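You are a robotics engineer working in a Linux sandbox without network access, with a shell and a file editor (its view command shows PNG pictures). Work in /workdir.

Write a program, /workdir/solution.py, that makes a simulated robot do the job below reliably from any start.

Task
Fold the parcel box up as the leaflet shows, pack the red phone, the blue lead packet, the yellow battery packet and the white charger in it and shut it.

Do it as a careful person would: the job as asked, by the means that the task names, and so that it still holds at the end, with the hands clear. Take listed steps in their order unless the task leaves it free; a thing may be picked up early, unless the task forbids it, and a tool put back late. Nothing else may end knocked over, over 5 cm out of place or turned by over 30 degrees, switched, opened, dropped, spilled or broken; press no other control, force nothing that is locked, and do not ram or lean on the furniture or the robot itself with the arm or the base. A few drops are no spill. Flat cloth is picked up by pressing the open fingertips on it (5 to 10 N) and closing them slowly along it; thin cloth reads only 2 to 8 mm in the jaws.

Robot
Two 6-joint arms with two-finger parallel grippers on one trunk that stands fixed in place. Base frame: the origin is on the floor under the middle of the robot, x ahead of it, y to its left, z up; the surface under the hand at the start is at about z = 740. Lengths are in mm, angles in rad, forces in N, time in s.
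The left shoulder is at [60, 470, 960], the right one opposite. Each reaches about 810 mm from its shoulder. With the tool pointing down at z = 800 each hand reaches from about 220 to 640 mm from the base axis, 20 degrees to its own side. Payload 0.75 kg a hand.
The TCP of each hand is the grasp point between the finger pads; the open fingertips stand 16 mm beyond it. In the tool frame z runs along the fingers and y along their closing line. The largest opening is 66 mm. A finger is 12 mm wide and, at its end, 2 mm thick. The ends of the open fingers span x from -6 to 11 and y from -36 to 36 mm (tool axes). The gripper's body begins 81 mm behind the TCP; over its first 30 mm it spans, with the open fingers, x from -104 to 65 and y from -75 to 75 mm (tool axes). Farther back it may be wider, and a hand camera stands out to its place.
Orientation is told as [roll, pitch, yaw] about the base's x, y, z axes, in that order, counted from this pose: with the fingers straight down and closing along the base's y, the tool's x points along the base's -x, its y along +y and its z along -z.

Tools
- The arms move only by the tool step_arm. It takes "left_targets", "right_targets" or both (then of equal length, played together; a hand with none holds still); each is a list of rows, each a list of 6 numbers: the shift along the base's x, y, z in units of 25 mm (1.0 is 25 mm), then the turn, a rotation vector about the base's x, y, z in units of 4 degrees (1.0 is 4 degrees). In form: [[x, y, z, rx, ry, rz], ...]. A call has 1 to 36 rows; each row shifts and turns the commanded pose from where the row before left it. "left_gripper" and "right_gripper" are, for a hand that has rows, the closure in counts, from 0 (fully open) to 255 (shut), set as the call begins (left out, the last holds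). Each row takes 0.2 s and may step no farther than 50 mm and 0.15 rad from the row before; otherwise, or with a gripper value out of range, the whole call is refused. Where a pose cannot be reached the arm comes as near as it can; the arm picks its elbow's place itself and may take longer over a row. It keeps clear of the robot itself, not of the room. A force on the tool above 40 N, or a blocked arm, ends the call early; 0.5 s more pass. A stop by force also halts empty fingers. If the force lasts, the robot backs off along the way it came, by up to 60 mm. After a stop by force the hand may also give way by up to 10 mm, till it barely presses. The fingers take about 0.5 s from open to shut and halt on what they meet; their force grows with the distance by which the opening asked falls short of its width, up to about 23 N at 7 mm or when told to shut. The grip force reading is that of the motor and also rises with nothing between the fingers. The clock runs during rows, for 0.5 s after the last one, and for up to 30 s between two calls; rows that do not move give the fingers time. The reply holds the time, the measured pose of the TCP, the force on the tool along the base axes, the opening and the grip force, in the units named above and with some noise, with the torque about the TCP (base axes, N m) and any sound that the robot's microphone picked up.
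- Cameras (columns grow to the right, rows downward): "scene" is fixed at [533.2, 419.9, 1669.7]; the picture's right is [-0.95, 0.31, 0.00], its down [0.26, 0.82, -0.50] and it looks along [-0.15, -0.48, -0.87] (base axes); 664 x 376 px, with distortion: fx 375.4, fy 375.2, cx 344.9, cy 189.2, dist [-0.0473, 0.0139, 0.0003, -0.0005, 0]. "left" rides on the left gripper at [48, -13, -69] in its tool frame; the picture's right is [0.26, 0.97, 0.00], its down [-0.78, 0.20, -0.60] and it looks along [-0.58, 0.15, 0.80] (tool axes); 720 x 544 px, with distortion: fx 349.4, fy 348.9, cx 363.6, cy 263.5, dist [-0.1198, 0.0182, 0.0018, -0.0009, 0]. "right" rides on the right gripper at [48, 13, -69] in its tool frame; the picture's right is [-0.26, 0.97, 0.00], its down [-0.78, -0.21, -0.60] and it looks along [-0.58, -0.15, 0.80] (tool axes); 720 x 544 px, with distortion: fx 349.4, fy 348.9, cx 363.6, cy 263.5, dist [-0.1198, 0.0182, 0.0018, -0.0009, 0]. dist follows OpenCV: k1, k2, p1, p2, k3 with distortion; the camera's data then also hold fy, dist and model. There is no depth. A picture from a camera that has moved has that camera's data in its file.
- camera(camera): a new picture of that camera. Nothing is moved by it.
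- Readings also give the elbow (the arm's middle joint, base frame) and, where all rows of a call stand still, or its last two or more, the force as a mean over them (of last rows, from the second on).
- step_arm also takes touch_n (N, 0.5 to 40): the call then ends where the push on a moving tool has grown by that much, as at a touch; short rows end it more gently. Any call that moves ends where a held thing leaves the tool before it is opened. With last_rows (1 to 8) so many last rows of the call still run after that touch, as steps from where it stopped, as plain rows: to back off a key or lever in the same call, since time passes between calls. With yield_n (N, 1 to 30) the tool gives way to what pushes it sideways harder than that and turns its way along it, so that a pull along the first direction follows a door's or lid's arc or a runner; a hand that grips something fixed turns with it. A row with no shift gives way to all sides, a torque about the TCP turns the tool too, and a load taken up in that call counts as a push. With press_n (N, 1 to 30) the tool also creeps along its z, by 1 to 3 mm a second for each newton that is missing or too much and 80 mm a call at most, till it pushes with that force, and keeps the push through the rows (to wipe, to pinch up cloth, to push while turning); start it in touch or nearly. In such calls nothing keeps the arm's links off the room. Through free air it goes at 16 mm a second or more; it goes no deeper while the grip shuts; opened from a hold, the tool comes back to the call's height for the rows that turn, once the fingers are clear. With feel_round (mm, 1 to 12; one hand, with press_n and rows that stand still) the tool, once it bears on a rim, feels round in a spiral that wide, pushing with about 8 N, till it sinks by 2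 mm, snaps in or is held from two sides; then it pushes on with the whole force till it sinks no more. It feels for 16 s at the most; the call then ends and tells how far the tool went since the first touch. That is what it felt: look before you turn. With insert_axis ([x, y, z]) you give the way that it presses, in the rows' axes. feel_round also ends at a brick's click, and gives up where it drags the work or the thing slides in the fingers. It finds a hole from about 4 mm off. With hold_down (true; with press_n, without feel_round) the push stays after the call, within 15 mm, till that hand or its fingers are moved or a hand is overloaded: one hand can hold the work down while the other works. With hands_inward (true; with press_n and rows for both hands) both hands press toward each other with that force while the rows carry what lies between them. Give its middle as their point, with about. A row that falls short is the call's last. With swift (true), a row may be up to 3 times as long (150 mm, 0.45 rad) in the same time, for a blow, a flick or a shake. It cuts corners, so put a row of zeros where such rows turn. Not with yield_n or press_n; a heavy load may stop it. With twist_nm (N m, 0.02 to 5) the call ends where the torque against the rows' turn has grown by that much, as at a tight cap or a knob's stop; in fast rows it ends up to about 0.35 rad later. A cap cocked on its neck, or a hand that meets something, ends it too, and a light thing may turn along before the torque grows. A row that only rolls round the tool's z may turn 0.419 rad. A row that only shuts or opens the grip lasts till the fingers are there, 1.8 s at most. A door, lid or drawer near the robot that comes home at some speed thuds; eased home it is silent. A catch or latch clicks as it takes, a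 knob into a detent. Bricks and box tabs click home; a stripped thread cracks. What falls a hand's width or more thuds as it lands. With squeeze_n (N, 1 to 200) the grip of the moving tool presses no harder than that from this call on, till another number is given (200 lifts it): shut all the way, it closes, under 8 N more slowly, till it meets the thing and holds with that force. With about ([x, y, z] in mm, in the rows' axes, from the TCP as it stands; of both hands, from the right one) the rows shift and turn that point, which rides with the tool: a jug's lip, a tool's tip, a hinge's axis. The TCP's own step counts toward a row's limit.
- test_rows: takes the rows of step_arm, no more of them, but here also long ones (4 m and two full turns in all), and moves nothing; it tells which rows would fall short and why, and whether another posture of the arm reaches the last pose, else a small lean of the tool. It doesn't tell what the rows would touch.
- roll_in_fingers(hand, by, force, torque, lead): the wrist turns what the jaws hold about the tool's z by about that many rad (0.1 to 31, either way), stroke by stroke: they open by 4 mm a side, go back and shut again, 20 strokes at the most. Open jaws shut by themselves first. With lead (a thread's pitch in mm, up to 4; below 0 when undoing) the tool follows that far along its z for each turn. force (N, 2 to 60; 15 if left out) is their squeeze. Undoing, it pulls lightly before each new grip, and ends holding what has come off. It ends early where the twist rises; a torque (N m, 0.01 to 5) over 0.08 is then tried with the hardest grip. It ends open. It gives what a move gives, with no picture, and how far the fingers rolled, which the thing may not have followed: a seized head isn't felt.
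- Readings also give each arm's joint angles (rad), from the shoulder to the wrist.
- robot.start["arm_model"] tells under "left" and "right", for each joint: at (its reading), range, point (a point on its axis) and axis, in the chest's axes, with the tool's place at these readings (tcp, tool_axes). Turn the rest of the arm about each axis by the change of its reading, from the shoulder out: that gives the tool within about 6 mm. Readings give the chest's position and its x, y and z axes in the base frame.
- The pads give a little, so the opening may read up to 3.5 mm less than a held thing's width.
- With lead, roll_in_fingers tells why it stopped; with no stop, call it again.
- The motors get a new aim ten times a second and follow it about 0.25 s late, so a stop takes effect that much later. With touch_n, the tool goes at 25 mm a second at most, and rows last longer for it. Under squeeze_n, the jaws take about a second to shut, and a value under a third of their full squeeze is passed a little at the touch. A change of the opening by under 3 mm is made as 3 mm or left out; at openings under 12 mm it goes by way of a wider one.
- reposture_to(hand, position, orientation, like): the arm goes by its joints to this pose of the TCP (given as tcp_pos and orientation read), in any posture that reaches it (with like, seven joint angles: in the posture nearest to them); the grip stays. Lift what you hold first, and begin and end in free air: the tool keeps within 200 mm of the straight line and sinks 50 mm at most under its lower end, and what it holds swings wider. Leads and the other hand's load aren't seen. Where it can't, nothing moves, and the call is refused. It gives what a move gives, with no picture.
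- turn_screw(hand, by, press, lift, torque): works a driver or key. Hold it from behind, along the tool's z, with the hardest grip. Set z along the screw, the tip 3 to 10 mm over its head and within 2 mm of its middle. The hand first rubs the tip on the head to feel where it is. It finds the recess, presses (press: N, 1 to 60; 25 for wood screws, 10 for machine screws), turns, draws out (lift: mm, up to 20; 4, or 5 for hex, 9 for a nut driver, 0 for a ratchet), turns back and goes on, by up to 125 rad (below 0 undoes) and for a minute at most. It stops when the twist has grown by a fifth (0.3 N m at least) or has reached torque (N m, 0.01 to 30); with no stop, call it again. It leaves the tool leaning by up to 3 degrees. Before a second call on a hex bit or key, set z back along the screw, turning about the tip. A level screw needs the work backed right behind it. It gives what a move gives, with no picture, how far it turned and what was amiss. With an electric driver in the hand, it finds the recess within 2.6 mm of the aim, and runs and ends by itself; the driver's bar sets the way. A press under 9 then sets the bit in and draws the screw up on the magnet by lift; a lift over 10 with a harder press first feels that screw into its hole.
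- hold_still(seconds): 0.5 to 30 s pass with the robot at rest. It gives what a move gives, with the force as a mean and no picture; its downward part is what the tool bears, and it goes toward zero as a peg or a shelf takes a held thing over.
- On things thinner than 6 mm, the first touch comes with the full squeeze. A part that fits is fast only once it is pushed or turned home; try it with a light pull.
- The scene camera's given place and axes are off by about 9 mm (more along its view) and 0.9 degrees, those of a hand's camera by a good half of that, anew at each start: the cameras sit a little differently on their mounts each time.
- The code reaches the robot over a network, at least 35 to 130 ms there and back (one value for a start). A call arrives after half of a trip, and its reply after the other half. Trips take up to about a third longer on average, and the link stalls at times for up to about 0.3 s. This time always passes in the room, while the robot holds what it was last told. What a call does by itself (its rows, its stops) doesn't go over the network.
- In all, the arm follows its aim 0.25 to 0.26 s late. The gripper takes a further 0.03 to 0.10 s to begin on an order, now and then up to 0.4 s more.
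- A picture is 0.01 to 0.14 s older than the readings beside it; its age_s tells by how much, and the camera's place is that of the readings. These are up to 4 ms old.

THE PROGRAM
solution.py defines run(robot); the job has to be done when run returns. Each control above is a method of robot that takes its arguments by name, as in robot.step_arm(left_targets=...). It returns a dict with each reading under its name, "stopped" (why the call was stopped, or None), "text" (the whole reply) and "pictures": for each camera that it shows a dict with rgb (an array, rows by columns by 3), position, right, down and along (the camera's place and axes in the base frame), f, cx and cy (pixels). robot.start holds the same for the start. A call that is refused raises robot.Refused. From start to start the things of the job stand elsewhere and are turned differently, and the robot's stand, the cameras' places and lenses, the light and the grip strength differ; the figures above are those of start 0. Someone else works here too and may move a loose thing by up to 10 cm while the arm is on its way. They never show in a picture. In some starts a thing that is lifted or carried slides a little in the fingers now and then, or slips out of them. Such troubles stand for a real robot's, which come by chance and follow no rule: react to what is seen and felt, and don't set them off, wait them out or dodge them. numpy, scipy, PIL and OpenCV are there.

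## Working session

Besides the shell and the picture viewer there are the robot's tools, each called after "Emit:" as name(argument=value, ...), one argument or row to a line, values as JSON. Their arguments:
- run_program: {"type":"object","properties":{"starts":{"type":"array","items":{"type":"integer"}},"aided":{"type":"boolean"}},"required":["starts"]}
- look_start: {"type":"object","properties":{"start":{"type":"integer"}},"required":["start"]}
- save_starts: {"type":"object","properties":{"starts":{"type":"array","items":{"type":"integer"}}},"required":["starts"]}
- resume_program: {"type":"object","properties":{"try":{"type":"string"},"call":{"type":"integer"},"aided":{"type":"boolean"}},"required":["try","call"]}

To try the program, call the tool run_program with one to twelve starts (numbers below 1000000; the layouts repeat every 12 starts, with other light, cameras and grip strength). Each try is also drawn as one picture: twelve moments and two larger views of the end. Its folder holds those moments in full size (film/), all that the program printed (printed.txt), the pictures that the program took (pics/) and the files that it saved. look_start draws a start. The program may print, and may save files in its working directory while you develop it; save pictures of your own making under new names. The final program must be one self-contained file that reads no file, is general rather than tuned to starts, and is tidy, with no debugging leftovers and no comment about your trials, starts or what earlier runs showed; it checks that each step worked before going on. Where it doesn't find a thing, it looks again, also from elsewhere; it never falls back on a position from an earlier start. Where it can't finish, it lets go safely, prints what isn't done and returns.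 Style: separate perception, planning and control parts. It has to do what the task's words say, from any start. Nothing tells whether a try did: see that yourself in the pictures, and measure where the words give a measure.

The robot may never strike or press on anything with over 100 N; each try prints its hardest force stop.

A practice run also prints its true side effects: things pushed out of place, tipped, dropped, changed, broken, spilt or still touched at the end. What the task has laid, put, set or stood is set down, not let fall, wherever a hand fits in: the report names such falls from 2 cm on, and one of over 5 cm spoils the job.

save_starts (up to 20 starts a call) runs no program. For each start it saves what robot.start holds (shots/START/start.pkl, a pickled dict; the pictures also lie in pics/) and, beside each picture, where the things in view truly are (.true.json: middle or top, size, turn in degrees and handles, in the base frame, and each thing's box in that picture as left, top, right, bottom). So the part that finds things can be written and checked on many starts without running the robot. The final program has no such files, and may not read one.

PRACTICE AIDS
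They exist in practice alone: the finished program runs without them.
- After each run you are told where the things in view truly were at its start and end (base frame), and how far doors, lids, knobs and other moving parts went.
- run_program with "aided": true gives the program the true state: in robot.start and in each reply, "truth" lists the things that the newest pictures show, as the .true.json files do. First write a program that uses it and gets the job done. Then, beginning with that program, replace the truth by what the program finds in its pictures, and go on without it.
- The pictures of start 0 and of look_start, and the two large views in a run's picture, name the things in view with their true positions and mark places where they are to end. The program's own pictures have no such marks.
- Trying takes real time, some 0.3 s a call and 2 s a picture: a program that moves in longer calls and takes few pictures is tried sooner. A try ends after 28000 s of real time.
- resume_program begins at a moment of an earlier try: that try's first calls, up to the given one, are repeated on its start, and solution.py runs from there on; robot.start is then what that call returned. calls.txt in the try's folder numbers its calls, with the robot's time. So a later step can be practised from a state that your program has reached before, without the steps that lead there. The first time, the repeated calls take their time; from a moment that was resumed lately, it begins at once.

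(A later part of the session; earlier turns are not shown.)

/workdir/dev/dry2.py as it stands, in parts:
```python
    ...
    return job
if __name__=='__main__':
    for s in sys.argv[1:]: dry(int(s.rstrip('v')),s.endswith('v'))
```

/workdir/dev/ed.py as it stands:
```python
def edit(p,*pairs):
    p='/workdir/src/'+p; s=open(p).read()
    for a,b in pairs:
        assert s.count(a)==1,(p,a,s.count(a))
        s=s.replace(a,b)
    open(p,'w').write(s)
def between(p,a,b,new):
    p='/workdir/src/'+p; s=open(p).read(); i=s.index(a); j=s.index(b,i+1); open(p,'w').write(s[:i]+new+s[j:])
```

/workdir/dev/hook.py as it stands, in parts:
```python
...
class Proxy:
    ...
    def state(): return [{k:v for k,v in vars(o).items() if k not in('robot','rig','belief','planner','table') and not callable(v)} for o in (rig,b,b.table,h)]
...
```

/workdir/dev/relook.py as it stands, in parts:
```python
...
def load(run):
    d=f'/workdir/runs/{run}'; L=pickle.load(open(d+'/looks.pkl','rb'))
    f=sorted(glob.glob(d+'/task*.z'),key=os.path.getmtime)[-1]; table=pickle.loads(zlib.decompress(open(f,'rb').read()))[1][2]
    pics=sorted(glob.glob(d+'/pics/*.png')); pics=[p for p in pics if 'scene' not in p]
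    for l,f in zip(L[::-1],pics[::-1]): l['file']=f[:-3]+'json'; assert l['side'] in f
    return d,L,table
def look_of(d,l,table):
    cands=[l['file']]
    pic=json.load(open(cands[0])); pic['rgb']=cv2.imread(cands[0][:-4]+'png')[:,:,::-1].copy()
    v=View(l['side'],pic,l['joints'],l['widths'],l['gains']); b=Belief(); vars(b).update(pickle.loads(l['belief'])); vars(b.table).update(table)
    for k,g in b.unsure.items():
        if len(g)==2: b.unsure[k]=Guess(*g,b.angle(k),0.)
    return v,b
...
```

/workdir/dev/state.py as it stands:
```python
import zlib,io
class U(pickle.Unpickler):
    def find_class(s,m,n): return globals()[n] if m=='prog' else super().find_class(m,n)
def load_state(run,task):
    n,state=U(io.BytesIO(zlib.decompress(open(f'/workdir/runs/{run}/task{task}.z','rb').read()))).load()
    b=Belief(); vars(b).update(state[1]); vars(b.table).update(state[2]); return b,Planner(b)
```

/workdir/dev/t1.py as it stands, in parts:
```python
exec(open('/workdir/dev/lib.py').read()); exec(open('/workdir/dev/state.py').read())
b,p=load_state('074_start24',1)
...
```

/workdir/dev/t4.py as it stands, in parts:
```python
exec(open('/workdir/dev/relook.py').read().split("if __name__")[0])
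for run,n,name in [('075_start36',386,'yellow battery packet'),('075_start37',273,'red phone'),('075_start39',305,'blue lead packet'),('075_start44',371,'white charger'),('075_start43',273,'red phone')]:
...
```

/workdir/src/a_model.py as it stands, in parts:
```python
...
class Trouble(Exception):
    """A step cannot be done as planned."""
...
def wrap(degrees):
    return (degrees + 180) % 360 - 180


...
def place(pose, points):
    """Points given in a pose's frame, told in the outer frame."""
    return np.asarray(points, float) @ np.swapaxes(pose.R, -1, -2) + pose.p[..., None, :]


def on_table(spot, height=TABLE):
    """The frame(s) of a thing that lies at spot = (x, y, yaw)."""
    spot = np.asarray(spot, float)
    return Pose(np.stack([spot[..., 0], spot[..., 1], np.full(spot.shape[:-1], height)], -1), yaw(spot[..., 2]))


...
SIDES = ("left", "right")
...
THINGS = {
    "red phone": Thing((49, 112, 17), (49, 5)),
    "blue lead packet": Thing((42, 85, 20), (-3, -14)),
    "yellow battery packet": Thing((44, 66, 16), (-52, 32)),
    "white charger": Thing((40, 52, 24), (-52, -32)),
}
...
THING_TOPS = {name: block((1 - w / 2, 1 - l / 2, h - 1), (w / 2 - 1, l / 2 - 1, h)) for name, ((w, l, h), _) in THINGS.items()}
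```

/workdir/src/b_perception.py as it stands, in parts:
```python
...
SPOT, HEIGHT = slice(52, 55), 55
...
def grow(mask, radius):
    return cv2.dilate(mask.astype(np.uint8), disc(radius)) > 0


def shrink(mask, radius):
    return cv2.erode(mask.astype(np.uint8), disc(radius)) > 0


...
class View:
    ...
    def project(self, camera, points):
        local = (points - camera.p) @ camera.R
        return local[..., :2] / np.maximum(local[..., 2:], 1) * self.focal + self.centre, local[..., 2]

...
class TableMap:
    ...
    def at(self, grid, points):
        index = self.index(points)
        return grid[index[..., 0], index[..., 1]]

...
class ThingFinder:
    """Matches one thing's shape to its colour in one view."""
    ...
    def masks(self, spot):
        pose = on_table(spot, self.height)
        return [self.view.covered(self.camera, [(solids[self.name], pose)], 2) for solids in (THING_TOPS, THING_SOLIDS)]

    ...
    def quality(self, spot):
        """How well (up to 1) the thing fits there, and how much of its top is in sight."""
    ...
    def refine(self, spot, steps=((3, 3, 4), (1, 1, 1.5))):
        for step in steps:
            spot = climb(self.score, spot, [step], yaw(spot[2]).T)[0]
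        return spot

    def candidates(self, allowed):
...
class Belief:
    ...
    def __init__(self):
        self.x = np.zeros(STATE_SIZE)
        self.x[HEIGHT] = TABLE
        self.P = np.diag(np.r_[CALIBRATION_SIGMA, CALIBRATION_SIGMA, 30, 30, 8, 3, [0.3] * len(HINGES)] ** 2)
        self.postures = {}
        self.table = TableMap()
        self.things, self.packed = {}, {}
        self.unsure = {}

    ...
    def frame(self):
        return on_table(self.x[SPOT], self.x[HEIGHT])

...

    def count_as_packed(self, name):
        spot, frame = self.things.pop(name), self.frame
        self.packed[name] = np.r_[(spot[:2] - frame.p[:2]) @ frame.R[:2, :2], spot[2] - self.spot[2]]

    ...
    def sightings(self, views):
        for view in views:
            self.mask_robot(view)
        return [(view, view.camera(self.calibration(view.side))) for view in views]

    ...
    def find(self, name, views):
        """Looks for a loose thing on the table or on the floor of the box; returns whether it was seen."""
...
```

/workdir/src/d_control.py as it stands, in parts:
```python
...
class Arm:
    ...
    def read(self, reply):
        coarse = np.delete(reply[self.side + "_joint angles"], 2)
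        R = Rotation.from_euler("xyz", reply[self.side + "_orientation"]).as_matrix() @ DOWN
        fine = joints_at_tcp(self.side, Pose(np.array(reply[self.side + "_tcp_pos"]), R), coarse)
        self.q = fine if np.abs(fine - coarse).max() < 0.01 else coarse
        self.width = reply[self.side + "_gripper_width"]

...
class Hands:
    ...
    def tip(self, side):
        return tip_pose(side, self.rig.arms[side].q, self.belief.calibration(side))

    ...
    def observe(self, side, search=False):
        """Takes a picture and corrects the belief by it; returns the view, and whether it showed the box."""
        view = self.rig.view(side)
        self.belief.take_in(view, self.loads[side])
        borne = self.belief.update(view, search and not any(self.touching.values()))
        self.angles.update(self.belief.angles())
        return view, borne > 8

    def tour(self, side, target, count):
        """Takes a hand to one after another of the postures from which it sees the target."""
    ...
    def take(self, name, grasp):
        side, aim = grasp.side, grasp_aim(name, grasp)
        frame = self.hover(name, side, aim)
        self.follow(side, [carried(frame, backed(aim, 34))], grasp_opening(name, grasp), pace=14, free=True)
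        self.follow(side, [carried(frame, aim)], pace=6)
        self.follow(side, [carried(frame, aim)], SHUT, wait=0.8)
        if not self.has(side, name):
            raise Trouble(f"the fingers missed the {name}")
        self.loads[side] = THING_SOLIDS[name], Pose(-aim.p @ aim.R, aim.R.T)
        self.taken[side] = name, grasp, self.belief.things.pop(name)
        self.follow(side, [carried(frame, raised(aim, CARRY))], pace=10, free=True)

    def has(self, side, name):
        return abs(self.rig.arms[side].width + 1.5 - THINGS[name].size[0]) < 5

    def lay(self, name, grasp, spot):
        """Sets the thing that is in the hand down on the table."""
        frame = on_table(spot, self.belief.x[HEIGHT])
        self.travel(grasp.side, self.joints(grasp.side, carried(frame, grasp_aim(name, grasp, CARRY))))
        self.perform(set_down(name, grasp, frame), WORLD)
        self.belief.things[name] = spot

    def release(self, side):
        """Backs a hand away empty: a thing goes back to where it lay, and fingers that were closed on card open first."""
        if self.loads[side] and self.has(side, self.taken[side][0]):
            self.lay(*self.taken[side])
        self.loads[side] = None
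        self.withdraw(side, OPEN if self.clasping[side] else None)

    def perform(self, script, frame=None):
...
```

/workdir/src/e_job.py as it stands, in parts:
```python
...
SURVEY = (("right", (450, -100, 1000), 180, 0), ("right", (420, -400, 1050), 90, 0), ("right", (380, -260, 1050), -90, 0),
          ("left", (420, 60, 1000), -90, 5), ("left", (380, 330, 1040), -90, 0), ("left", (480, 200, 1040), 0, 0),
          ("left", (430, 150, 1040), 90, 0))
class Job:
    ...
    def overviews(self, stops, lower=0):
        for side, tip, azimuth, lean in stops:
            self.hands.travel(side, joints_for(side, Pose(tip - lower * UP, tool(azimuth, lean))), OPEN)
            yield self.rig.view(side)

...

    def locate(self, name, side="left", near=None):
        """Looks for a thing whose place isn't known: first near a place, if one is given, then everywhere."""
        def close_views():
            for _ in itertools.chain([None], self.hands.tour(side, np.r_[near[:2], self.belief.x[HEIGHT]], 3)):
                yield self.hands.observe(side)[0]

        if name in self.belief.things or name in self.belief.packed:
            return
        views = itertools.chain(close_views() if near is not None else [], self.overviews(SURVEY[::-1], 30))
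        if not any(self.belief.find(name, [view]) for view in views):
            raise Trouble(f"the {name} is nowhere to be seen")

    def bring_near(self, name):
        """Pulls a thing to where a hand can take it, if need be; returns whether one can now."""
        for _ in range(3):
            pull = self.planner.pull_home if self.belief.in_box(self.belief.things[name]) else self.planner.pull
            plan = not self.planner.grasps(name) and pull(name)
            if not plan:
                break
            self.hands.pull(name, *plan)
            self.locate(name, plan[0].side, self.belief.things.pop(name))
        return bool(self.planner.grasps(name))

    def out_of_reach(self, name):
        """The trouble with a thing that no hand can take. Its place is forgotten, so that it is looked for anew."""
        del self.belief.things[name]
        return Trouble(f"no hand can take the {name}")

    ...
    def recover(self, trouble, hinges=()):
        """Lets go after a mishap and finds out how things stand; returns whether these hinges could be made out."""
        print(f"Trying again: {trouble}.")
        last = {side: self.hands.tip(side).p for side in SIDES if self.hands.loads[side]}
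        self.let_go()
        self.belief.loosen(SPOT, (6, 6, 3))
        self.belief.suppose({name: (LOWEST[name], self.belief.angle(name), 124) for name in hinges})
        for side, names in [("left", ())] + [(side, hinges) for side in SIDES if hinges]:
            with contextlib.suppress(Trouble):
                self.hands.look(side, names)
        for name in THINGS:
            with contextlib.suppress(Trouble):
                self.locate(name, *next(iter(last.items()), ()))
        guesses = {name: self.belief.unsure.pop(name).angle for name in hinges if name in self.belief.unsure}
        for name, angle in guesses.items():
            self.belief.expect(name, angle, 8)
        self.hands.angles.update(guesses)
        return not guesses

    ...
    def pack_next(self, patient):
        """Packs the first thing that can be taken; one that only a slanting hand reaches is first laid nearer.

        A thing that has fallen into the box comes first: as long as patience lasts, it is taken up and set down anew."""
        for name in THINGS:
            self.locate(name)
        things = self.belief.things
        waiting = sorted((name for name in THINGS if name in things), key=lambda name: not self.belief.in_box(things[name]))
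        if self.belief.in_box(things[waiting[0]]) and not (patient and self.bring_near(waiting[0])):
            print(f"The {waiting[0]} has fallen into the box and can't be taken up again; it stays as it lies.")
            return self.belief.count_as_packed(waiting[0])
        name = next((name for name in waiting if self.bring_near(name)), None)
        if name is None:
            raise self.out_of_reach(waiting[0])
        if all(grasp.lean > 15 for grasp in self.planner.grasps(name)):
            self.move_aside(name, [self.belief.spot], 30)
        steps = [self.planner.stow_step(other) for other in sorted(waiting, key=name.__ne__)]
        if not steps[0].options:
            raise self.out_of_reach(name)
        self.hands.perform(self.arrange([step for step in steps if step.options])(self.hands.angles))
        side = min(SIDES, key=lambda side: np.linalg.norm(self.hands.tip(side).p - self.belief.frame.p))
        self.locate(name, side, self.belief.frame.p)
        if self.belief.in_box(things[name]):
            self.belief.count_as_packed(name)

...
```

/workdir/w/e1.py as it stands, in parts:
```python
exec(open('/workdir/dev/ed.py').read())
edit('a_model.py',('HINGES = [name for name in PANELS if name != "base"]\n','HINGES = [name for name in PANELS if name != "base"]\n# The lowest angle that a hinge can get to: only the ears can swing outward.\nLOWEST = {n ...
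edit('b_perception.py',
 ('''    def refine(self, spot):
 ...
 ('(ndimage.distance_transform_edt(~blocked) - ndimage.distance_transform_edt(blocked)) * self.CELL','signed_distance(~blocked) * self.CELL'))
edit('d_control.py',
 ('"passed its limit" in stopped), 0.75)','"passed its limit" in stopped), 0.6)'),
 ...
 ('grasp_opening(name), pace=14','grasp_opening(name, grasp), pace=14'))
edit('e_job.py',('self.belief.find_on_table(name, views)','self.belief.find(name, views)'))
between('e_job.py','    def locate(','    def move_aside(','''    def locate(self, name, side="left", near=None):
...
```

View /workdir/w/a.png

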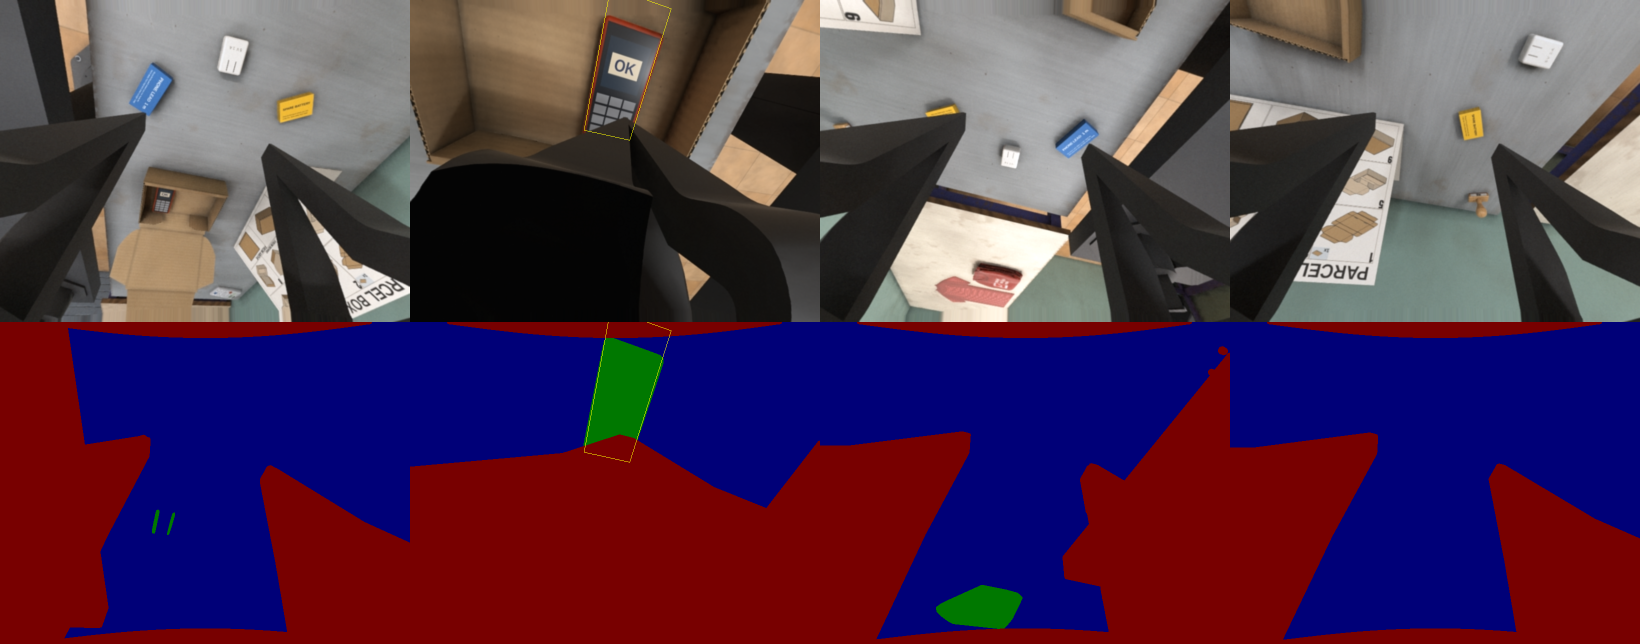

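```bash
cd /workdir && python - <<'EOF'
exec(open('/workdir/dev/ed.py').read())
edit('b_perception.py',('        self.things, self.packed = {}, {}\n','        self.things, self.packed, self.last_seen = {}, {}, {}\n'),
('''    def count_as_packed(self, name):''','''    def forget(self, name):
        """Gives up a loose thing's place, and returns it; that is where the thing will be looked for first."""
        self.last_seen[name] = self.things.pop(name)
        return self.last_seen[name]

    def count_as_packed(self, name):'''))
edit('d_control.py',('            del self.belief.things[name]\n','            self.belief.forget(name)\n'),
('name, grasp, self.belief.things.pop(name)','name, grasp, self.belief.forget(name)'),
('''        if self.loads[side] and self.has(side, self.taken[side][0]):
            self.lay(*self.taken[side])
''','''        if self.loads[side] and self.has(side, self.taken[side][0]):
            self.lay(*self.taken[side])
        elif self.loads[side]:
            self.belief.last_seen[self.taken[side][0]] = self.tip(side).p
'''))
between('e_job.py','    def locate(','    def bring_near(','''    def close_views(self, point):
        side = min(SIDES, key=lambda side: np.linalg.norm(self.hands.tip(side).p - point))
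        for _ in itertools.chain([None], self.hands.tour(side, point, 3)):
            yield self.hands.observe(side)[0]

    def locate(self, name):
        """Looks for a thing whose place isn't known: first where it was last seen, then everywhere."""
        if name in self.belief.things or name in self.belief.packed:
            return
        point = np.r_[self.belief.last_seen.get(name, self.belief.spot)[:2], self.belief.x[HEIGHT]]
        views = itertools.chain(self.close_views(point), self.overviews(SURVEY[::-1], 30))
        if not any(self.belief.find(name, [view]) for view in views):
            raise Trouble(f"the {name} is nowhere to be seen")

''')
edit('e_job.py',('            self.locate(name, plan[0].side, self.belief.things.pop(name))\n','            self.belief.forget(name)\n            self.locate(name)\n'),
('        del self.belief.things[name]\n','        self.belief.forget(name)\n'),
('        last = {side: self.hands.tip(side).p for side in SIDES if self.hands.loads[side]}\n',''),
('self.locate(name, *next(iter(last.items()), ()))','self.locate(name)'),
('''        side = min(SIDES, key=lambda side: np.linalg.norm(self.hands.tip(side).p - self.belief.frame.p))
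        self.locate(name, side, self.belief.frame.p)
''','''        self.belief.last_seen[name] = self.belief.spot
        self.locate(name)
'''))
EOF
python dev/build.py final; cat > dev/resurvey.py <<'EOF'
"""replays the survey's finds"""
exec(open('/workdir/dev/relook.py').read().split("if __name__")[0]); exec(open('/workdir/dev/state.py').read())
for run in sys.argv[1:]:
    d,L,table=load(run); b,p=load_state(run,1); old=dict(b.things); b.things={}; views=[look_of(d,l,table)[0] for l in L if 0<l['n']<=14]; o=[]
    for name in THINGS:
        ok=b.find(name,views); e=b.things[name]-old[name] if ok else np.full(3,np.nan); e[2]=wrap(2*e[2])/2; o.append(np.abs(e).max().round())
    print(run,len(views),*o,flush=True)
EOF
(OMP_NUM_THREADS=1 timeout 500 python dev/resurvey.py 072_start1{2,3,4,5,6,7} 075_start{36,37,38,39,40,41} > w/v1.txt 2>&1 &  OMP_NUM_THREADS=1 timeout 500 python dev/resurvey.py 072_start{18,19,20,21,22,23} 075_start4{2,3,4,5,6,7} > w/v2.txt 2>&1; wait); paste w/v1.txt w/v2.txt;  OMP_NUM_THREADS=1 python dev/dry2.py 8 | cut -c1-150
```

```text
072_start12 7 2.0 0.0 5.0 2.0	072_start18 7 0.0 0.0 1.0 0.0
072_start13 7 0.0 2.0 2.0 2.0	072_start19 7 1.0 2.0 2.0 932.0
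072_start14 7 0.0 1.0 1.0 2.0	072_start20 7 2.0 2.0 0.0 4.0
072_start15 7 1.0 1.0 2.0 2.0	072_start21 7 5.0 1.0 4.0 0.0
072_start16 7 0.0 2.0 1.0 2.0	072_start22 7 2.0 2.0 2.0 2.0
072_start17 7 2.0 0.0 2.0 3.0	072_start23 7 0.0 2.0 2.0 3.0
075_start36 7 0.0 0.0 0.0 0.0	075_start42 7 0.0 0.0 0.0 2.0
075_start37 7 1.0 3.0 0.0 2.0	075_start43 7 1.0 0.0 0.0 2.0
075_start38 7 0.0 1.0 0.0 2.0	075_start44 7 5.0 2.0 0.0 0.0
075_start39 7 0.0 0.0 0.0 0.0	075_start45 7 1.0 0.0 0.0 2.0
075_start40 7 0.0 2.0 0.0 1.0	075_start46 7 0.0 2.0 0.0 2.0
075_start41 7 2.0 0.0 0.0 2.0	075_start47 7 2.0 0.0 0.0 0.0
== 8 [ 385. -166.  166.] calls 355 rows 4006 pics 91 t34
  aside red phone [424.  98.  76.] -> [600. 360.  60.]
  aside blue lead packet [431. 278.  22.] -> [300. 420.   0.]
  pull yellow battery packet ('left', 140, 15, 0, 18) [567. 117. 138.] -> [502. 117. 138.]
  aside yellow battery packet [567. 117. 138.] -> [460. 400.  90.]
  aside white charger [278. 235.  38.] -> [660. 240. 270.]
  drag l inner wall60,-170 az225 l0 s0 + r lid0,170 az270 l0 s0 -> [428. 125. 180.]
  drag l base60,0 az0 l0 s0 -> [428.   5. 180.]
  drag r back wall-60,115 az90 l0 s0 -> [404.  20. 180.]
  drag r back wall60,115 az90 l0 s0 -> [416.  95. 180.]
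  drag r back wall60,115 az90 l0 s0 -> [404.  65. 180.]
```

```bash
cd /workdir && cat > dev/t5.py <<'EOF'
exec(open('/workdir/dev/relook.py').read().split("if __name__")[0]); exec(open('/workdir/dev/state.py').read())
run=sys.argv[1]; name='white charger'
d,L,table=load(run); b,p=load_state(run,1); print(b.things[name]); views=[look_of(d,l,table)[0] for l in L if 0<l['n']<=14]; ims=[]
fs=[ThingFinder(name,v,c,b.x[HEIGHT]) for v,c in b.sightings(views)]
for k,f in enumerate(fs):
    v=f.view; im=np.ascontiguousarray(np.dstack([np.clip(np.exp(v.light)/3*k,0,255) for k in (1-1.5*v.warm,1+2*v.green,1+1.5*v.warm)]).astype('u1')); im[(f.evidence>.3)&~shrink(f.evidence>.3,1)]=(255,0,255)
    for c in f.candidates(lambda p:b.table.at(b.table.inset,p)>-50):
        q=f.quality(c); uv=v.project(f.camera,place(on_table(c,b.x[HEIGHT]),THING_TOPS[name].corners))[0]; cv2.polylines(im,[cv2.convexHull(uv.astype('i4'))],1,(0,255,255),1)
        if q[0]>.4: print(k,c.round(),np.round(q,2),b.table.at(b.table.inset,c),[tuple(np.round(o.quality(o.refine(c)),2).tolist()) for o in fs if o.quality(c)[1]])
    ims.append(im)
ims.append(im*0)
cv2.imwrite('w/a.png',cv2.resize(np.vstack([np.hstack(ims[:4]),np.hstack(ims[4:])]),None,fx=.5,fy=.5,interpolation=cv2.INTER_AREA))
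EOF
python dev/t5.py 072_start19
```

```text
[301.  282.   54.5]
0 [380. 292. 144.] [0.4 1. ] 160.0781059358212 [(0.4, 1.0), (0.22, 1.0), (0.07, 1.0), (-0.04, 1.0)]
0 [302. 279.  52.] [1.  0.9] 81.39410298049853 [(0.96, 0.88), (-0.11, 1.0), (-0.03, 1.0), (0.94, 1.0)]
0 [294. 450.  82.] [0.4 1. ] 70.178344238091 [(0.45, 1.0), (-0.25, 1.0), (-0.53, 1.0)]
1 [ 558. -172.   30.] [0.8 1. ] 80.62257748298549 [(0.76, 1.0), (0.0, 0.0), (-0.42, 1.0), (-0.06, 1.0)]
1 [ 769. -180.   86.] [0.9 0.4] -5.0 [(0.9, 0.42), (-0.17, 1.0)]
2 [ 260. -170.   48.] [0.5 1. ] 45.0 [(0.0, 0.0), (0.47, 1.0), (-0.85, 1.0)]
2 [ 264. -687.   44.] [0.4 1. ] 45.27692569068709 [(0.44, 1.0), (0.48, 1.0), (-0.15, 1.0)]
3 [ 642. -151.  140.] [0.9 0.3] 11.180339887498949 [(0.51, 0.72), (0.92, 0.3), (-0.04, 1.0)]
3 [ 264. -650.  104.] [0.9 1. ] 42.720018726587654 [(0.49, 1.0), (0.9, 1.0), (0.73, 1.0)]
4 [266. 381.  78.] [0.8 0.8] 51.478150704935004 [(0.23, 1.0), (-1.23, 1.0), (0.78, 0.75), (0.68, 0.9)]
4 [355. 425.  77.] [0.7 0.4] 130.0 [(0.2, 1.0), (-0.62, 1.0), (0.7, 0.4), (0.0, 0.0), (-1.0, 1.0)]
4 [265. 388. 170.] [0.9 0.6] 47.169905660283014 [(0.23, 1.0), (-0.97, 1.0), (0.91, 0.6), (0.16, 0.8)]
4 [377. 342. 156.] [0.7 1. ] 160.0 [(0.23, 1.0), (-0.04, 1.0), (0.69, 1.0), (-0.05, 1.0)]
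4 [715. 210.  74.] [0.7 0.4] -40.311288741492746 [(-0.49, 1.0), (0.72, 0.4), (-0.35, 1.0), (-0.45, 1.0)]
5 [644. -48. 174.] [0.4 0.4] -15.0 [(-0.08, 1.0), (0.24, 1.0), (0.29, 1.0), (0.44, 0.4)]
6 [764. 361. 114.] [0.8 0.5] 110.0 [(-0.13, 1.0), (-0.24, 1.0), (-0.07, 1.0), (0.78, 0.45)]
6 [763. 359. 112.] [0.7 0.5] 110.0 [(-0.18, 1.0), (-0.24, 1.0), (-0.08, 1.0), (0.74, 0.45)]
6 [302. 281.  54.] [1. 1.] 81.39410298049853 [(0.97, 0.9), (-0.1, 1.0), (0.13, 1.0), (0.96, 1.0)]
6 [293. 369.  73.] [0.6 1. ] 82.46211251235322 [(0.3, 1.0), (-1.41, 1.0), (0.78, 0.8), (0.62, 1.0)]
```

View /workdir/w/a.png

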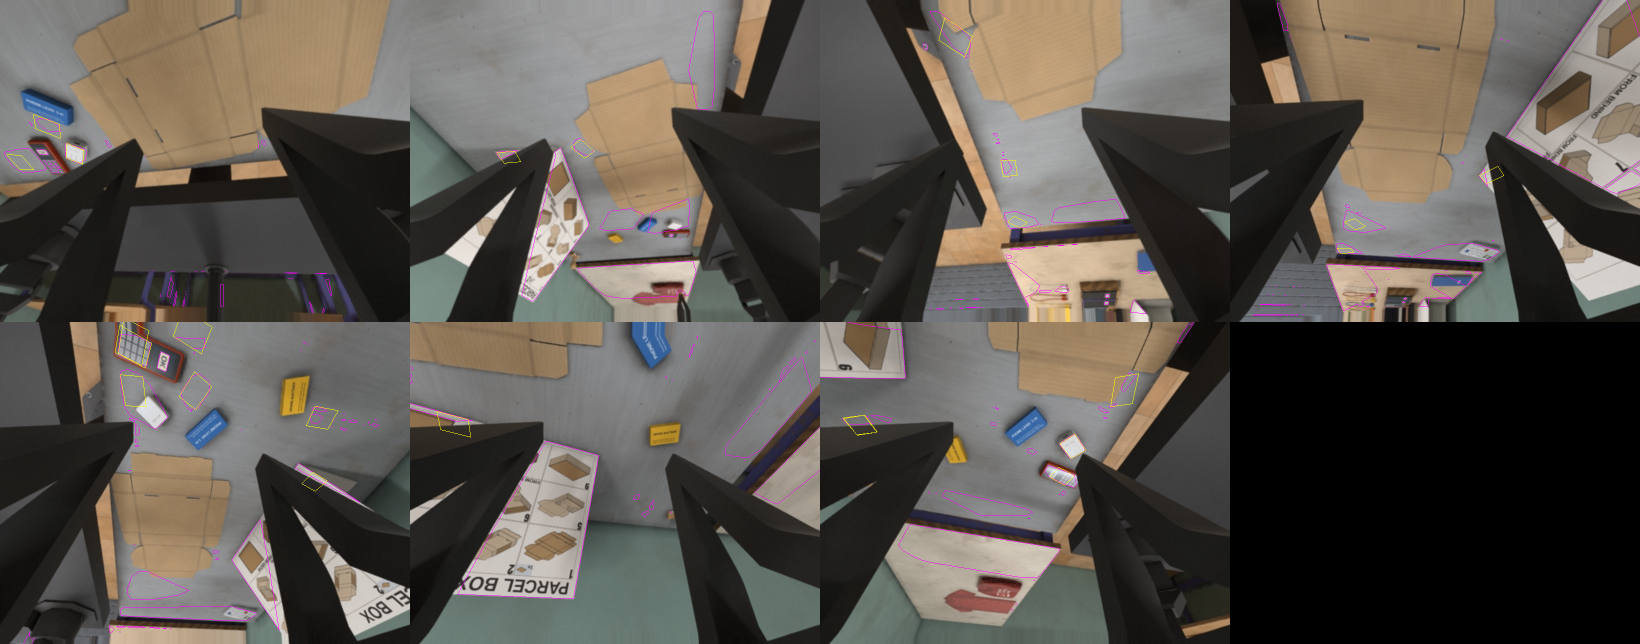

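```bash
cd /workdir && cat > dev/t6.py <<'EOF'
exec(open('/workdir/dev/relook.py').read().split("if __name__")[0]); exec(open('/workdir/dev/state.py').read())
import re
name='white charger'
for run in sys.argv[1:]:
    d,L,table=load(run); ns={int(m[1]) for m in (re.match(r"#(\d+) find\w* \('white",x) for x in open(d+'/log.txt')) if m}; b1=load_state(run,1)[0]
    t0=[l['truth'][name] for l in L if name in l['truth']][0]
    for l in L:
        if not(0<l['n']<=14 or l['n'] in ns): continue
        v,b=look_of(d,l,table)
        if l['n']<=14: b=b1
        t=l['truth'].get(name,t0); (v,cam),=b.sightings([v]); f=ThingFinder(name,v,cam,b.x[HEIGHT])
        for c in f.candidates(lambda p:b.table.at(b.table.inset,p)>-50):
            q=f.quality(c)
            if q[0]<.5: continue
            top,whole=f.masks(c); li=v.light[::2,::2]; ok=~v.hidden[::2,::2]; ring=grow(whole,5)&~grow(whole,1)&ok
            if not ring.any() or not (top&ok).any(): continue
            m=np.median(li[top&ok])
            print(run,l['n'],int(np.hypot(*(c[:2]-t['centre'][:2]))<25),*np.round([*q,*(m-np.percentile(li[ring],(50,80,90))),np.exp(m)/3],2),flush=True)
EOF
(OMP_NUM_THREADS=1 timeout 560 python dev/t6.py 072_start1{2,3,4,5,6,7} 075_start{36,37,38,39,40,41} > w/v1.txt 2>&1 &  OMP_NUM_THREADS=1 timeout 560 python dev/t6.py 072_start{18,19,20,21,22,23} 075_start4{2,3,4,5,6,7} > w/v2.txt 2>&1; wait); cat w/v1.txt w/v2.txt > w/v.txt; awk '$3==1' w/v.txt | wc -l;  awk '$3==0' w/v.txt | wc -l; echo true lowest; awk '$3==1' w/v.txt | sort -k7 -n | head -8; echo false highest; awk '$3==0 && $5>0.6' w/v.txt | sort -k7 -n -r | head -24
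```

```text
134
354
true lowest
072_start12 4 1 0.76 1.0 0.41 0.3 0.26 236.87
072_start21 10 1 0.97 1.0 0.36 0.3 0.29 258.85
075_start36 2 1 0.93 0.8 0.48 0.3 0.26 197.43
072_start12 2 1 0.95 0.9 0.49 0.31 0.26 223.66
072_start21 12 1 0.97 1.0 0.39 0.32 0.29 259.76
072_start21 2 1 0.95 1.0 0.45 0.32 0.28 250.63
075_start41 4 1 0.6 1.0 0.36 0.32 0.31 181.18
072_start12 10 1 0.96 1.0 0.37 0.33 0.32 228.1
false highest
075_start36 401 0 0.67 0.62 0.95 0.76 0.17 142.34
072_start12 423 0 0.9 0.8 0.88 0.66 0.12 175.35
072_start17 369 0 0.75 1.0 1.09 0.62 -0.33 142.05
075_start36 401 0 0.86 1.0 0.85 0.61 0.49 153.32
072_start18 329 0 0.73 1.0 1.37 0.59 0.39 195.38
072_start22 365 0 0.53 0.75 0.74 0.57 0.08 99.09
075_start44 371 0 0.59 1.0 0.6 0.51 0.2 175.31
075_start43 14 0 0.91 0.85 0.52 0.45 0.43 251.76
075_start42 2 0 0.98 1.0 0.73 0.45 0.44 243.15
072_start22 2 0 0.71 1.0 0.54 0.45 0.1 232.37
075_start40 350 0 0.59 1.0 0.86 0.42 0.4 158.93
072_start15 355 0 0.77 1.0 0.9 0.41 0.2 123.23
075_start46 2 0 0.73 1.0 0.5 0.39 0.15 183.6
072_start14 391 0 0.78 1.0 1.01 0.36 0.33 163.86
075_start42 356 0 0.74 1.0 1.08 0.35 0.23 159.02
075_start47 12 0 0.72 0.7 0.36 0.34 0.05 239.7
072_start18 2 0 0.7 1.0 0.5 0.34 0.24 220.96
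075_start43 10 0 0.77 1.0 0.41 0.33 0.3 171.31
075_start43 10 0 0.74 1.0 0.41 0.32 0.26 171.89
072_start23 322 0 0.61 1.0 0.63 0.32 0.09 200.46
075_start39 343 0 0.73 1.0 0.76 0.31 0.22 145.06
072_start19 14 0 0.62 1.0 0.4 0.3 0.09 190.36
075_start37 337 0 0.51 0.82 0.62 0.29 -0.06 124.84
075_start37 337 0 0.76 1.0 0.89 0.28 -0.21 177.33
```

```bash
cd /workdir && wc -l src/*.py && grep -n "class ThingFinder" -A 190 src/b_perception.py
```

```text
   317 src/a_model.py
   719 src/b_perception.py
   617 src/c_moves.py
   458 src/c_plans.py
   466 src/d_control.py
   211 src/e_job.py
  2788 total
289:class ThingFinder:
290-    """Matches one thing's shape to its colour in one view."""
291-
292-    def __init__(self, name, view, camera, height):
293-        self.name, self.view, self.camera, self.height = name, view, camera, height
294-        self.evidence = thing_colour(view, name)
295-        self.coarse = cv2.blur(self.evidence, (2, 2))[::2, ::2]
296-        self.sides = np.maximum(self.coarse, 0 if name == "white charger" else -1)
297-
298-    def masks(self, spot):
299-        pose = on_table(spot, self.height)
300-        return [self.view.covered(self.camera, [(solids[self.name], pose)], 2) for solids in (THING_TOPS, THING_SOLIDS)]
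301-
302-    def score(self, spot):
303-        top, whole = self.masks(spot)
304-        return self.coarse[top].sum() + 0.6 * self.sides[whole & ~top].sum()
305-
306-    def quality(self, spot):
307-        """How well (up to 1) the thing fits there, and how much of its top is in sight."""
308-        top, whole = self.masks(spot)
309-        corners = place(on_table(spot, self.height), THING_TOPS[self.name].points)
310-        uv, depth = self.view.project(self.camera, corners)
311-        shown = (self.view.shows(uv) & (depth > 50)).mean()
312-        if shown < 0.3 or top.sum() < 20:
313-            return 0.0, 0.0
314-        beside = grow(whole, 5) & ~grow(whole, 1)
315-        return self.coarse[top & (self.coarse != 0)].mean() - 1.5 * (self.coarse[beside] > 0).mean(), shown
316-
317-    def refine(self, spot, steps=((3, 3, 4), (1, 1, 1.5))):
318-        for step in steps:
319-            spot = climb(self.score, spot, [step], yaw(spot[2]).T)[0]
320-        return spot
321-
322-    def candidates(self, allowed):
323-        width, length, tall = THINGS[self.name].size
324-        labels = ndimage.label(self.evidence > 0.3)[0]
325-        areas = np.bincount(labels.ravel())
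326-        for blob in np.flatnonzero(areas[1:] > 150) + 1:
327-            ray = self.view.rays(self.camera, np.argwhere(labels == blob).mean(0)[::-1])
328-            depth = (self.height + 0.75 * tall - self.camera.p[2]) / min(ray[2], -1e-3)
329-            middle = self.camera.p + depth * ray
330-            if 0.15 < areas[blob] * depth ** 2 / (width * length * self.view.focal.prod()) < 3.5 and allowed(middle):
331-                starts = sorted(([*middle[:2], angle] for angle in range(0, 180, 20)), key=self.score)[-2:]
332-                yield max((self.refine(self.refine(start, [(8, 8, 10)])) for start in starts), key=self.score)
333-
334-
335-def find_thing(name, sightings, height, allowed, expected=None):
336-    """The spot of a thing at this height that the (view, camera) sightings agree on best, or None.
337-
338-    Less is asked of a match near the spot at which the thing is expected."""
339-    finders = [ThingFinder(name, view, camera, height) for view, camera in sightings]
340-    best, most = None, 0.1
341-    for finder in finders:
342-        for spot in finder.candidates(allowed):
343-            quality, shown = finder.quality(spot)
344-            if quality < 0.5:
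345-                continue
346-            merit = 0.0
347-            for other in finders:
348-                if other.quality(spot)[1]:
349-                    agreement, part = other.quality(other.refine(spot))
350-                    merit += max(agreement - 0.5, -0.3) * part
351-            merit *= quality * shown ** 2 * (300 / np.linalg.norm(finder.camera.p - [*spot[:2], height])) ** 0.5
352-            merit *= 3 if expected is not None and np.hypot(*(spot - expected)[:2]) < 20 else 1
353-            if merit > most:
354-                best, most = spot, merit
355-    return best
356-
357-
358-# The range of a hinge that has yet to be seen, the angle that the views so far point to, and how strongly.
359-Guess = namedtuple("Guess", "low high angle credit")
360-
361-
362-class Belief:
363-    """A Gaussian estimate of both arms' calibration, the box's place and its hinge angles."""
364-
365-    def __init__(self):
366-        self.x = np.zeros(STATE_SIZE)
367-        self.x[HEIGHT] = TABLE
368-        self.P = np.diag(np.r_[CALIBRATION_SIGMA, CALIBRATION_SIGMA, 30, 30, 8, 3, [0.3] * len(HINGES)] ** 2)
369-        self.postures = {}
370-        self.table = TableMap()
371-        self.things, self.packed, self.last_seen = {}, {}, {}
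372-        self.unsure = {}
373-
374-    @property
375-    def spot(self):
376-        return self.x[SPOT].copy()
377-
378-    @property
379-    def frame(self):
380-        return on_table(self.x[SPOT], self.x[HEIGHT])
381-
382-    def calibration(self, side):
383-        return self.x[ARM[side]]
384-
385-    def angle(self, hinge):
386-        return self.x[HINGE[hinge]]
387-
388-    def angles(self, x=None):
389-        return dict(zip(HINGES, (self.x if x is None else x)[HEIGHT + 1:]))
390-
391-    def doubt(self, hinge):
392-        return np.sqrt(self.P[HINGE[hinge], HINGE[hinge]])
393-
394-    def box_bodies(self, x=None):
395-        x = self.x if x is None else x
396-        poses = panel_poses(self.angles(x), on_table(x[SPOT], x[HEIGHT]))
397-        return [(PANELS[name].solid, poses[name]) for name in PANELS]
398-
399-    def thing_bodies(self):
400-        return [(THING_SOLIDS[name], on_table(spot, self.x[HEIGHT])) for name, spot in self.things.items()]
401-
402-    def packed_bodies(self, x):
403-        frame = on_table(x[SPOT], x[HEIGHT])
404-        return [(THING_SOLIDS[name], compose(frame, on_table(spot, CARD))) for name, spot in self.packed.items()]
405-
406-    def other_bodies(self, name):
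407-        """All the things but this one, loose or packed."""
408-        return [body for other, body in zip(self.things, self.thing_bodies()) if other != name] + self.packed_bodies(self.x)
409-
410-    def in_box(self, spot):
411-        frame = self.frame
412-        return (np.abs((spot[:2] - frame.p[:2]) @ frame.R[:2, :2]) < (SIDE_X, BACK_Y)).all()
413-
414-    def forget(self, name):
415-        """Gives up a loose thing's place, and returns it; that is where the thing will be looked for first."""
416-        self.last_seen[name] = self.things.pop(name)
417-        return self.last_seen[name]
418-
419-    def count_as_packed(self, name):
420-        spot, frame = self.things.pop(name), self.frame
421-        self.packed[name] = np.r_[(spot[:2] - frame.p[:2]) @ frame.R[:2, :2], spot[2] - self.spot[2]]
422-
423-    def loosen(self, index, sigma):
424-        index = np.arange(STATE_SIZE)[index]
425-        self.P[index, index] += np.square(sigma)
426-
427-    def expect(self, hinge, angle, sigma):
428-        """Replaces what is known of a hinge."""
429-        k = HINGE[hinge]
430-        self.P[k], self.P[:, k] = 0, 0
431-        self.x[k], self.P[k, k] = angle, sigma ** 2
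432-
433-    def suppose(self, ranges):
434-        """Takes note of the (lowest, likeliest, highest) angles that hinges may have after work on them."""
435-        for hinge, (low, likely, high) in ranges.items():
436-            self.expect(hinge, likely, max((high - low) / 4, 2))
437-            self.unsure.pop(hinge, None)
438-            if high > low:
439-                self.unsure[hinge] = Guess(low, high, likely, 0.0)
440-
441-    def jostle(self):
442-        """Allows for what a touch of the box may do to it."""
443-        self.loosen(SPOT, (2.5, 2.5, 0.8))
444-        self.loosen(slice(HEIGHT + 1, None), np.where(np.abs(self.x[HEIGHT + 1:]) > 5, 1.5, 0.3))
445-
446-    def mask_robot(self, view, load=None):
447-        camera = view.camera(self.calibration(view.side))
448-        bodies = {side: hand_bodies(tip_pose(side, view.joints[side], self.calibration(side)), view.widths[side])
449-                  for side in SIDES}
450-        held = [(load[0], compose(bodies[view.side][-1][1], load[1]))] if load else []
451-        own = view.covered(camera, bodies[view.side][:4] + held)
452-        other = view.covered(camera, bodies[OTHER[view.side]] + [(DECK, Pose(np.zeros(3), np.eye(3)))])
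453-        black = (view.light < np.log(150)) & (np.abs(view.warm) < 0.08)
454-        near = grow(own | other, 25)
455-        view.hidden = grow(own | other | ~view.framed | grow(shrink(black & near, 3), 3), 4)
456-
457-    def take_in(self, view, load=None):
458-        """Readies the belief for a new view: what was left of the arm's error fades with the change of posture."""
459-        q = view.joints[view.side]
460-        fade = np.exp(-np.linalg.norm((q - self.postures.get(view.side, q)) * [2, 2, 2, 1, 1, 0.5]))
461-        rest = np.arange(STATE_SIZE)[ARM[view.side]][REST.start:]
462-        self.x[rest] *= fade
463-        self.P[rest] *= fade
464-        self.P[:, rest] *= fade
465-        self.loosen(rest, CALIBRATION_SIGMA[REST.start:] * np.sqrt(1.02 - fade ** 2))
466-        self.postures[view.side] = q
467-        self.mask_robot(view, load)
468-
469-    def pixel_rates(self, view, x, edges, on_box):
470-        """How far each edge point moves along its normal, in pixels, for a change of each part of the state."""
471-        calibration = x[ARM[view.side]]
472-        camera = view.camera(calibration)
473-        slope = edges.normal * view.focal
474-        local = np.c_[slope, -(edges.normal * (edges.uv - view.centre)).sum(1)] / edges.depth[:, None]
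475-        pull = local @ camera.R.T
476-        twists = []
477-        for k, sigma in enumerate(CALIBRATION_SIGMA * 1e-3):
478-            moved = view.camera(calibration + sigma * np.eye(26)[k])
479-            twists.append(np.r_[moved.p - camera.p, turn_vector(moved.R @ camera.R.T)] / sigma)
```

```bash
cd /workdir && cat dev/t6.py && cat dev/resurvey.py && cat dev/refind.py
```

```text
exec(open('/workdir/dev/relook.py').read().split("if __name__")[0]); exec(open('/workdir/dev/state.py').read())
import re
name='white charger'
for run in sys.argv[1:]:
    d,L,table=load(run); ns={int(m[1]) for m in (re.match(r"#(\d+) find\w* \('white",x) for x in open(d+'/log.txt')) if m}; b1=load_state(run,1)[0]
    t0=[l['truth'][name] for l in L if name in l['truth']][0]
    for l in L:
        if not(0<l['n']<=14 or l['n'] in ns): continue
        v,b=look_of(d,l,table)
        if l['n']<=14: b=b1
        t=l['truth'].get(name,t0); (v,cam),=b.sightings([v]); f=ThingFinder(name,v,cam,b.x[HEIGHT])
        for c in f.candidates(lambda p:b.table.at(b.table.inset,p)>-50):
            q=f.quality(c)
            if q[0]<.5: continue
            top,whole=f.masks(c); li=v.light[::2,::2]; ok=~v.hidden[::2,::2]; ring=grow(whole,5)&~grow(whole,1)&ok
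            if not ring.any() or not (top&ok).any(): continue
            m=np.median(li[top&ok])
            print(run,l['n'],int(np.hypot(*(c[:2]-t['centre'][:2]))<25),*np.round([*q,*(m-np.percentile(li[ring],(50,80,90))),np.exp(m)/3],2),flush=True)
"""replays the survey's finds"""
exec(open('/workdir/dev/relook.py').read().split("if __name__")[0]); exec(open('/workdir/dev/state.py').read())
for run in sys.argv[1:]:
    d,L,table=load(run); b,p=load_state(run,1); old=dict(b.things); b.things={}; views=[look_of(d,l,table)[0] for l in L if 0<l['n']<=14]; o=[]
    for name in THINGS:
        ok=b.find(name,views); e=b.things[name]-old[name] if ok else np.full(3,np.nan); e[2]=wrap(2*e[2])/2; o.append(np.abs(e).max().round())
    print(run,len(views),*o,flush=True)
"""replays all logged finds"""
exec(open('/workdir/dev/relook.py').read().split("if __name__")[0])
import re
for run in sys.argv[1:]:
    d,L,table=load(run)
    for line in open(d+'/log.txt'):
        m=re.match(r"#(\d+) find\w* \('([a-z ]+)', (\w+)",line)
        if not m or int(m[1])<15: continue
        ls=[l for l in L if l['n']==int(m[1])]
        if not ls: continue
        l=ls[0]; v,b=look_of(d,l,table); b.take_in(v); name=m[2]; b.packed.pop(name,None); ok=b.find(name,[v]); t=l['truth'].get(name)
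        if not t: continue
        T=l['truth'].get('parcel box'); e=(b.things[name]-np.r_[t['centre'][:2],t['yaw']]) if ok else np.zeros(3); e[2]=wrap(2*e[2])/2
        if ok!=(m[3]=='True') or abs(e[2])>4 or np.hypot(*e[:2])>14: print(run,m[1],name,m[3],ok,e.round(),flush=True)
```

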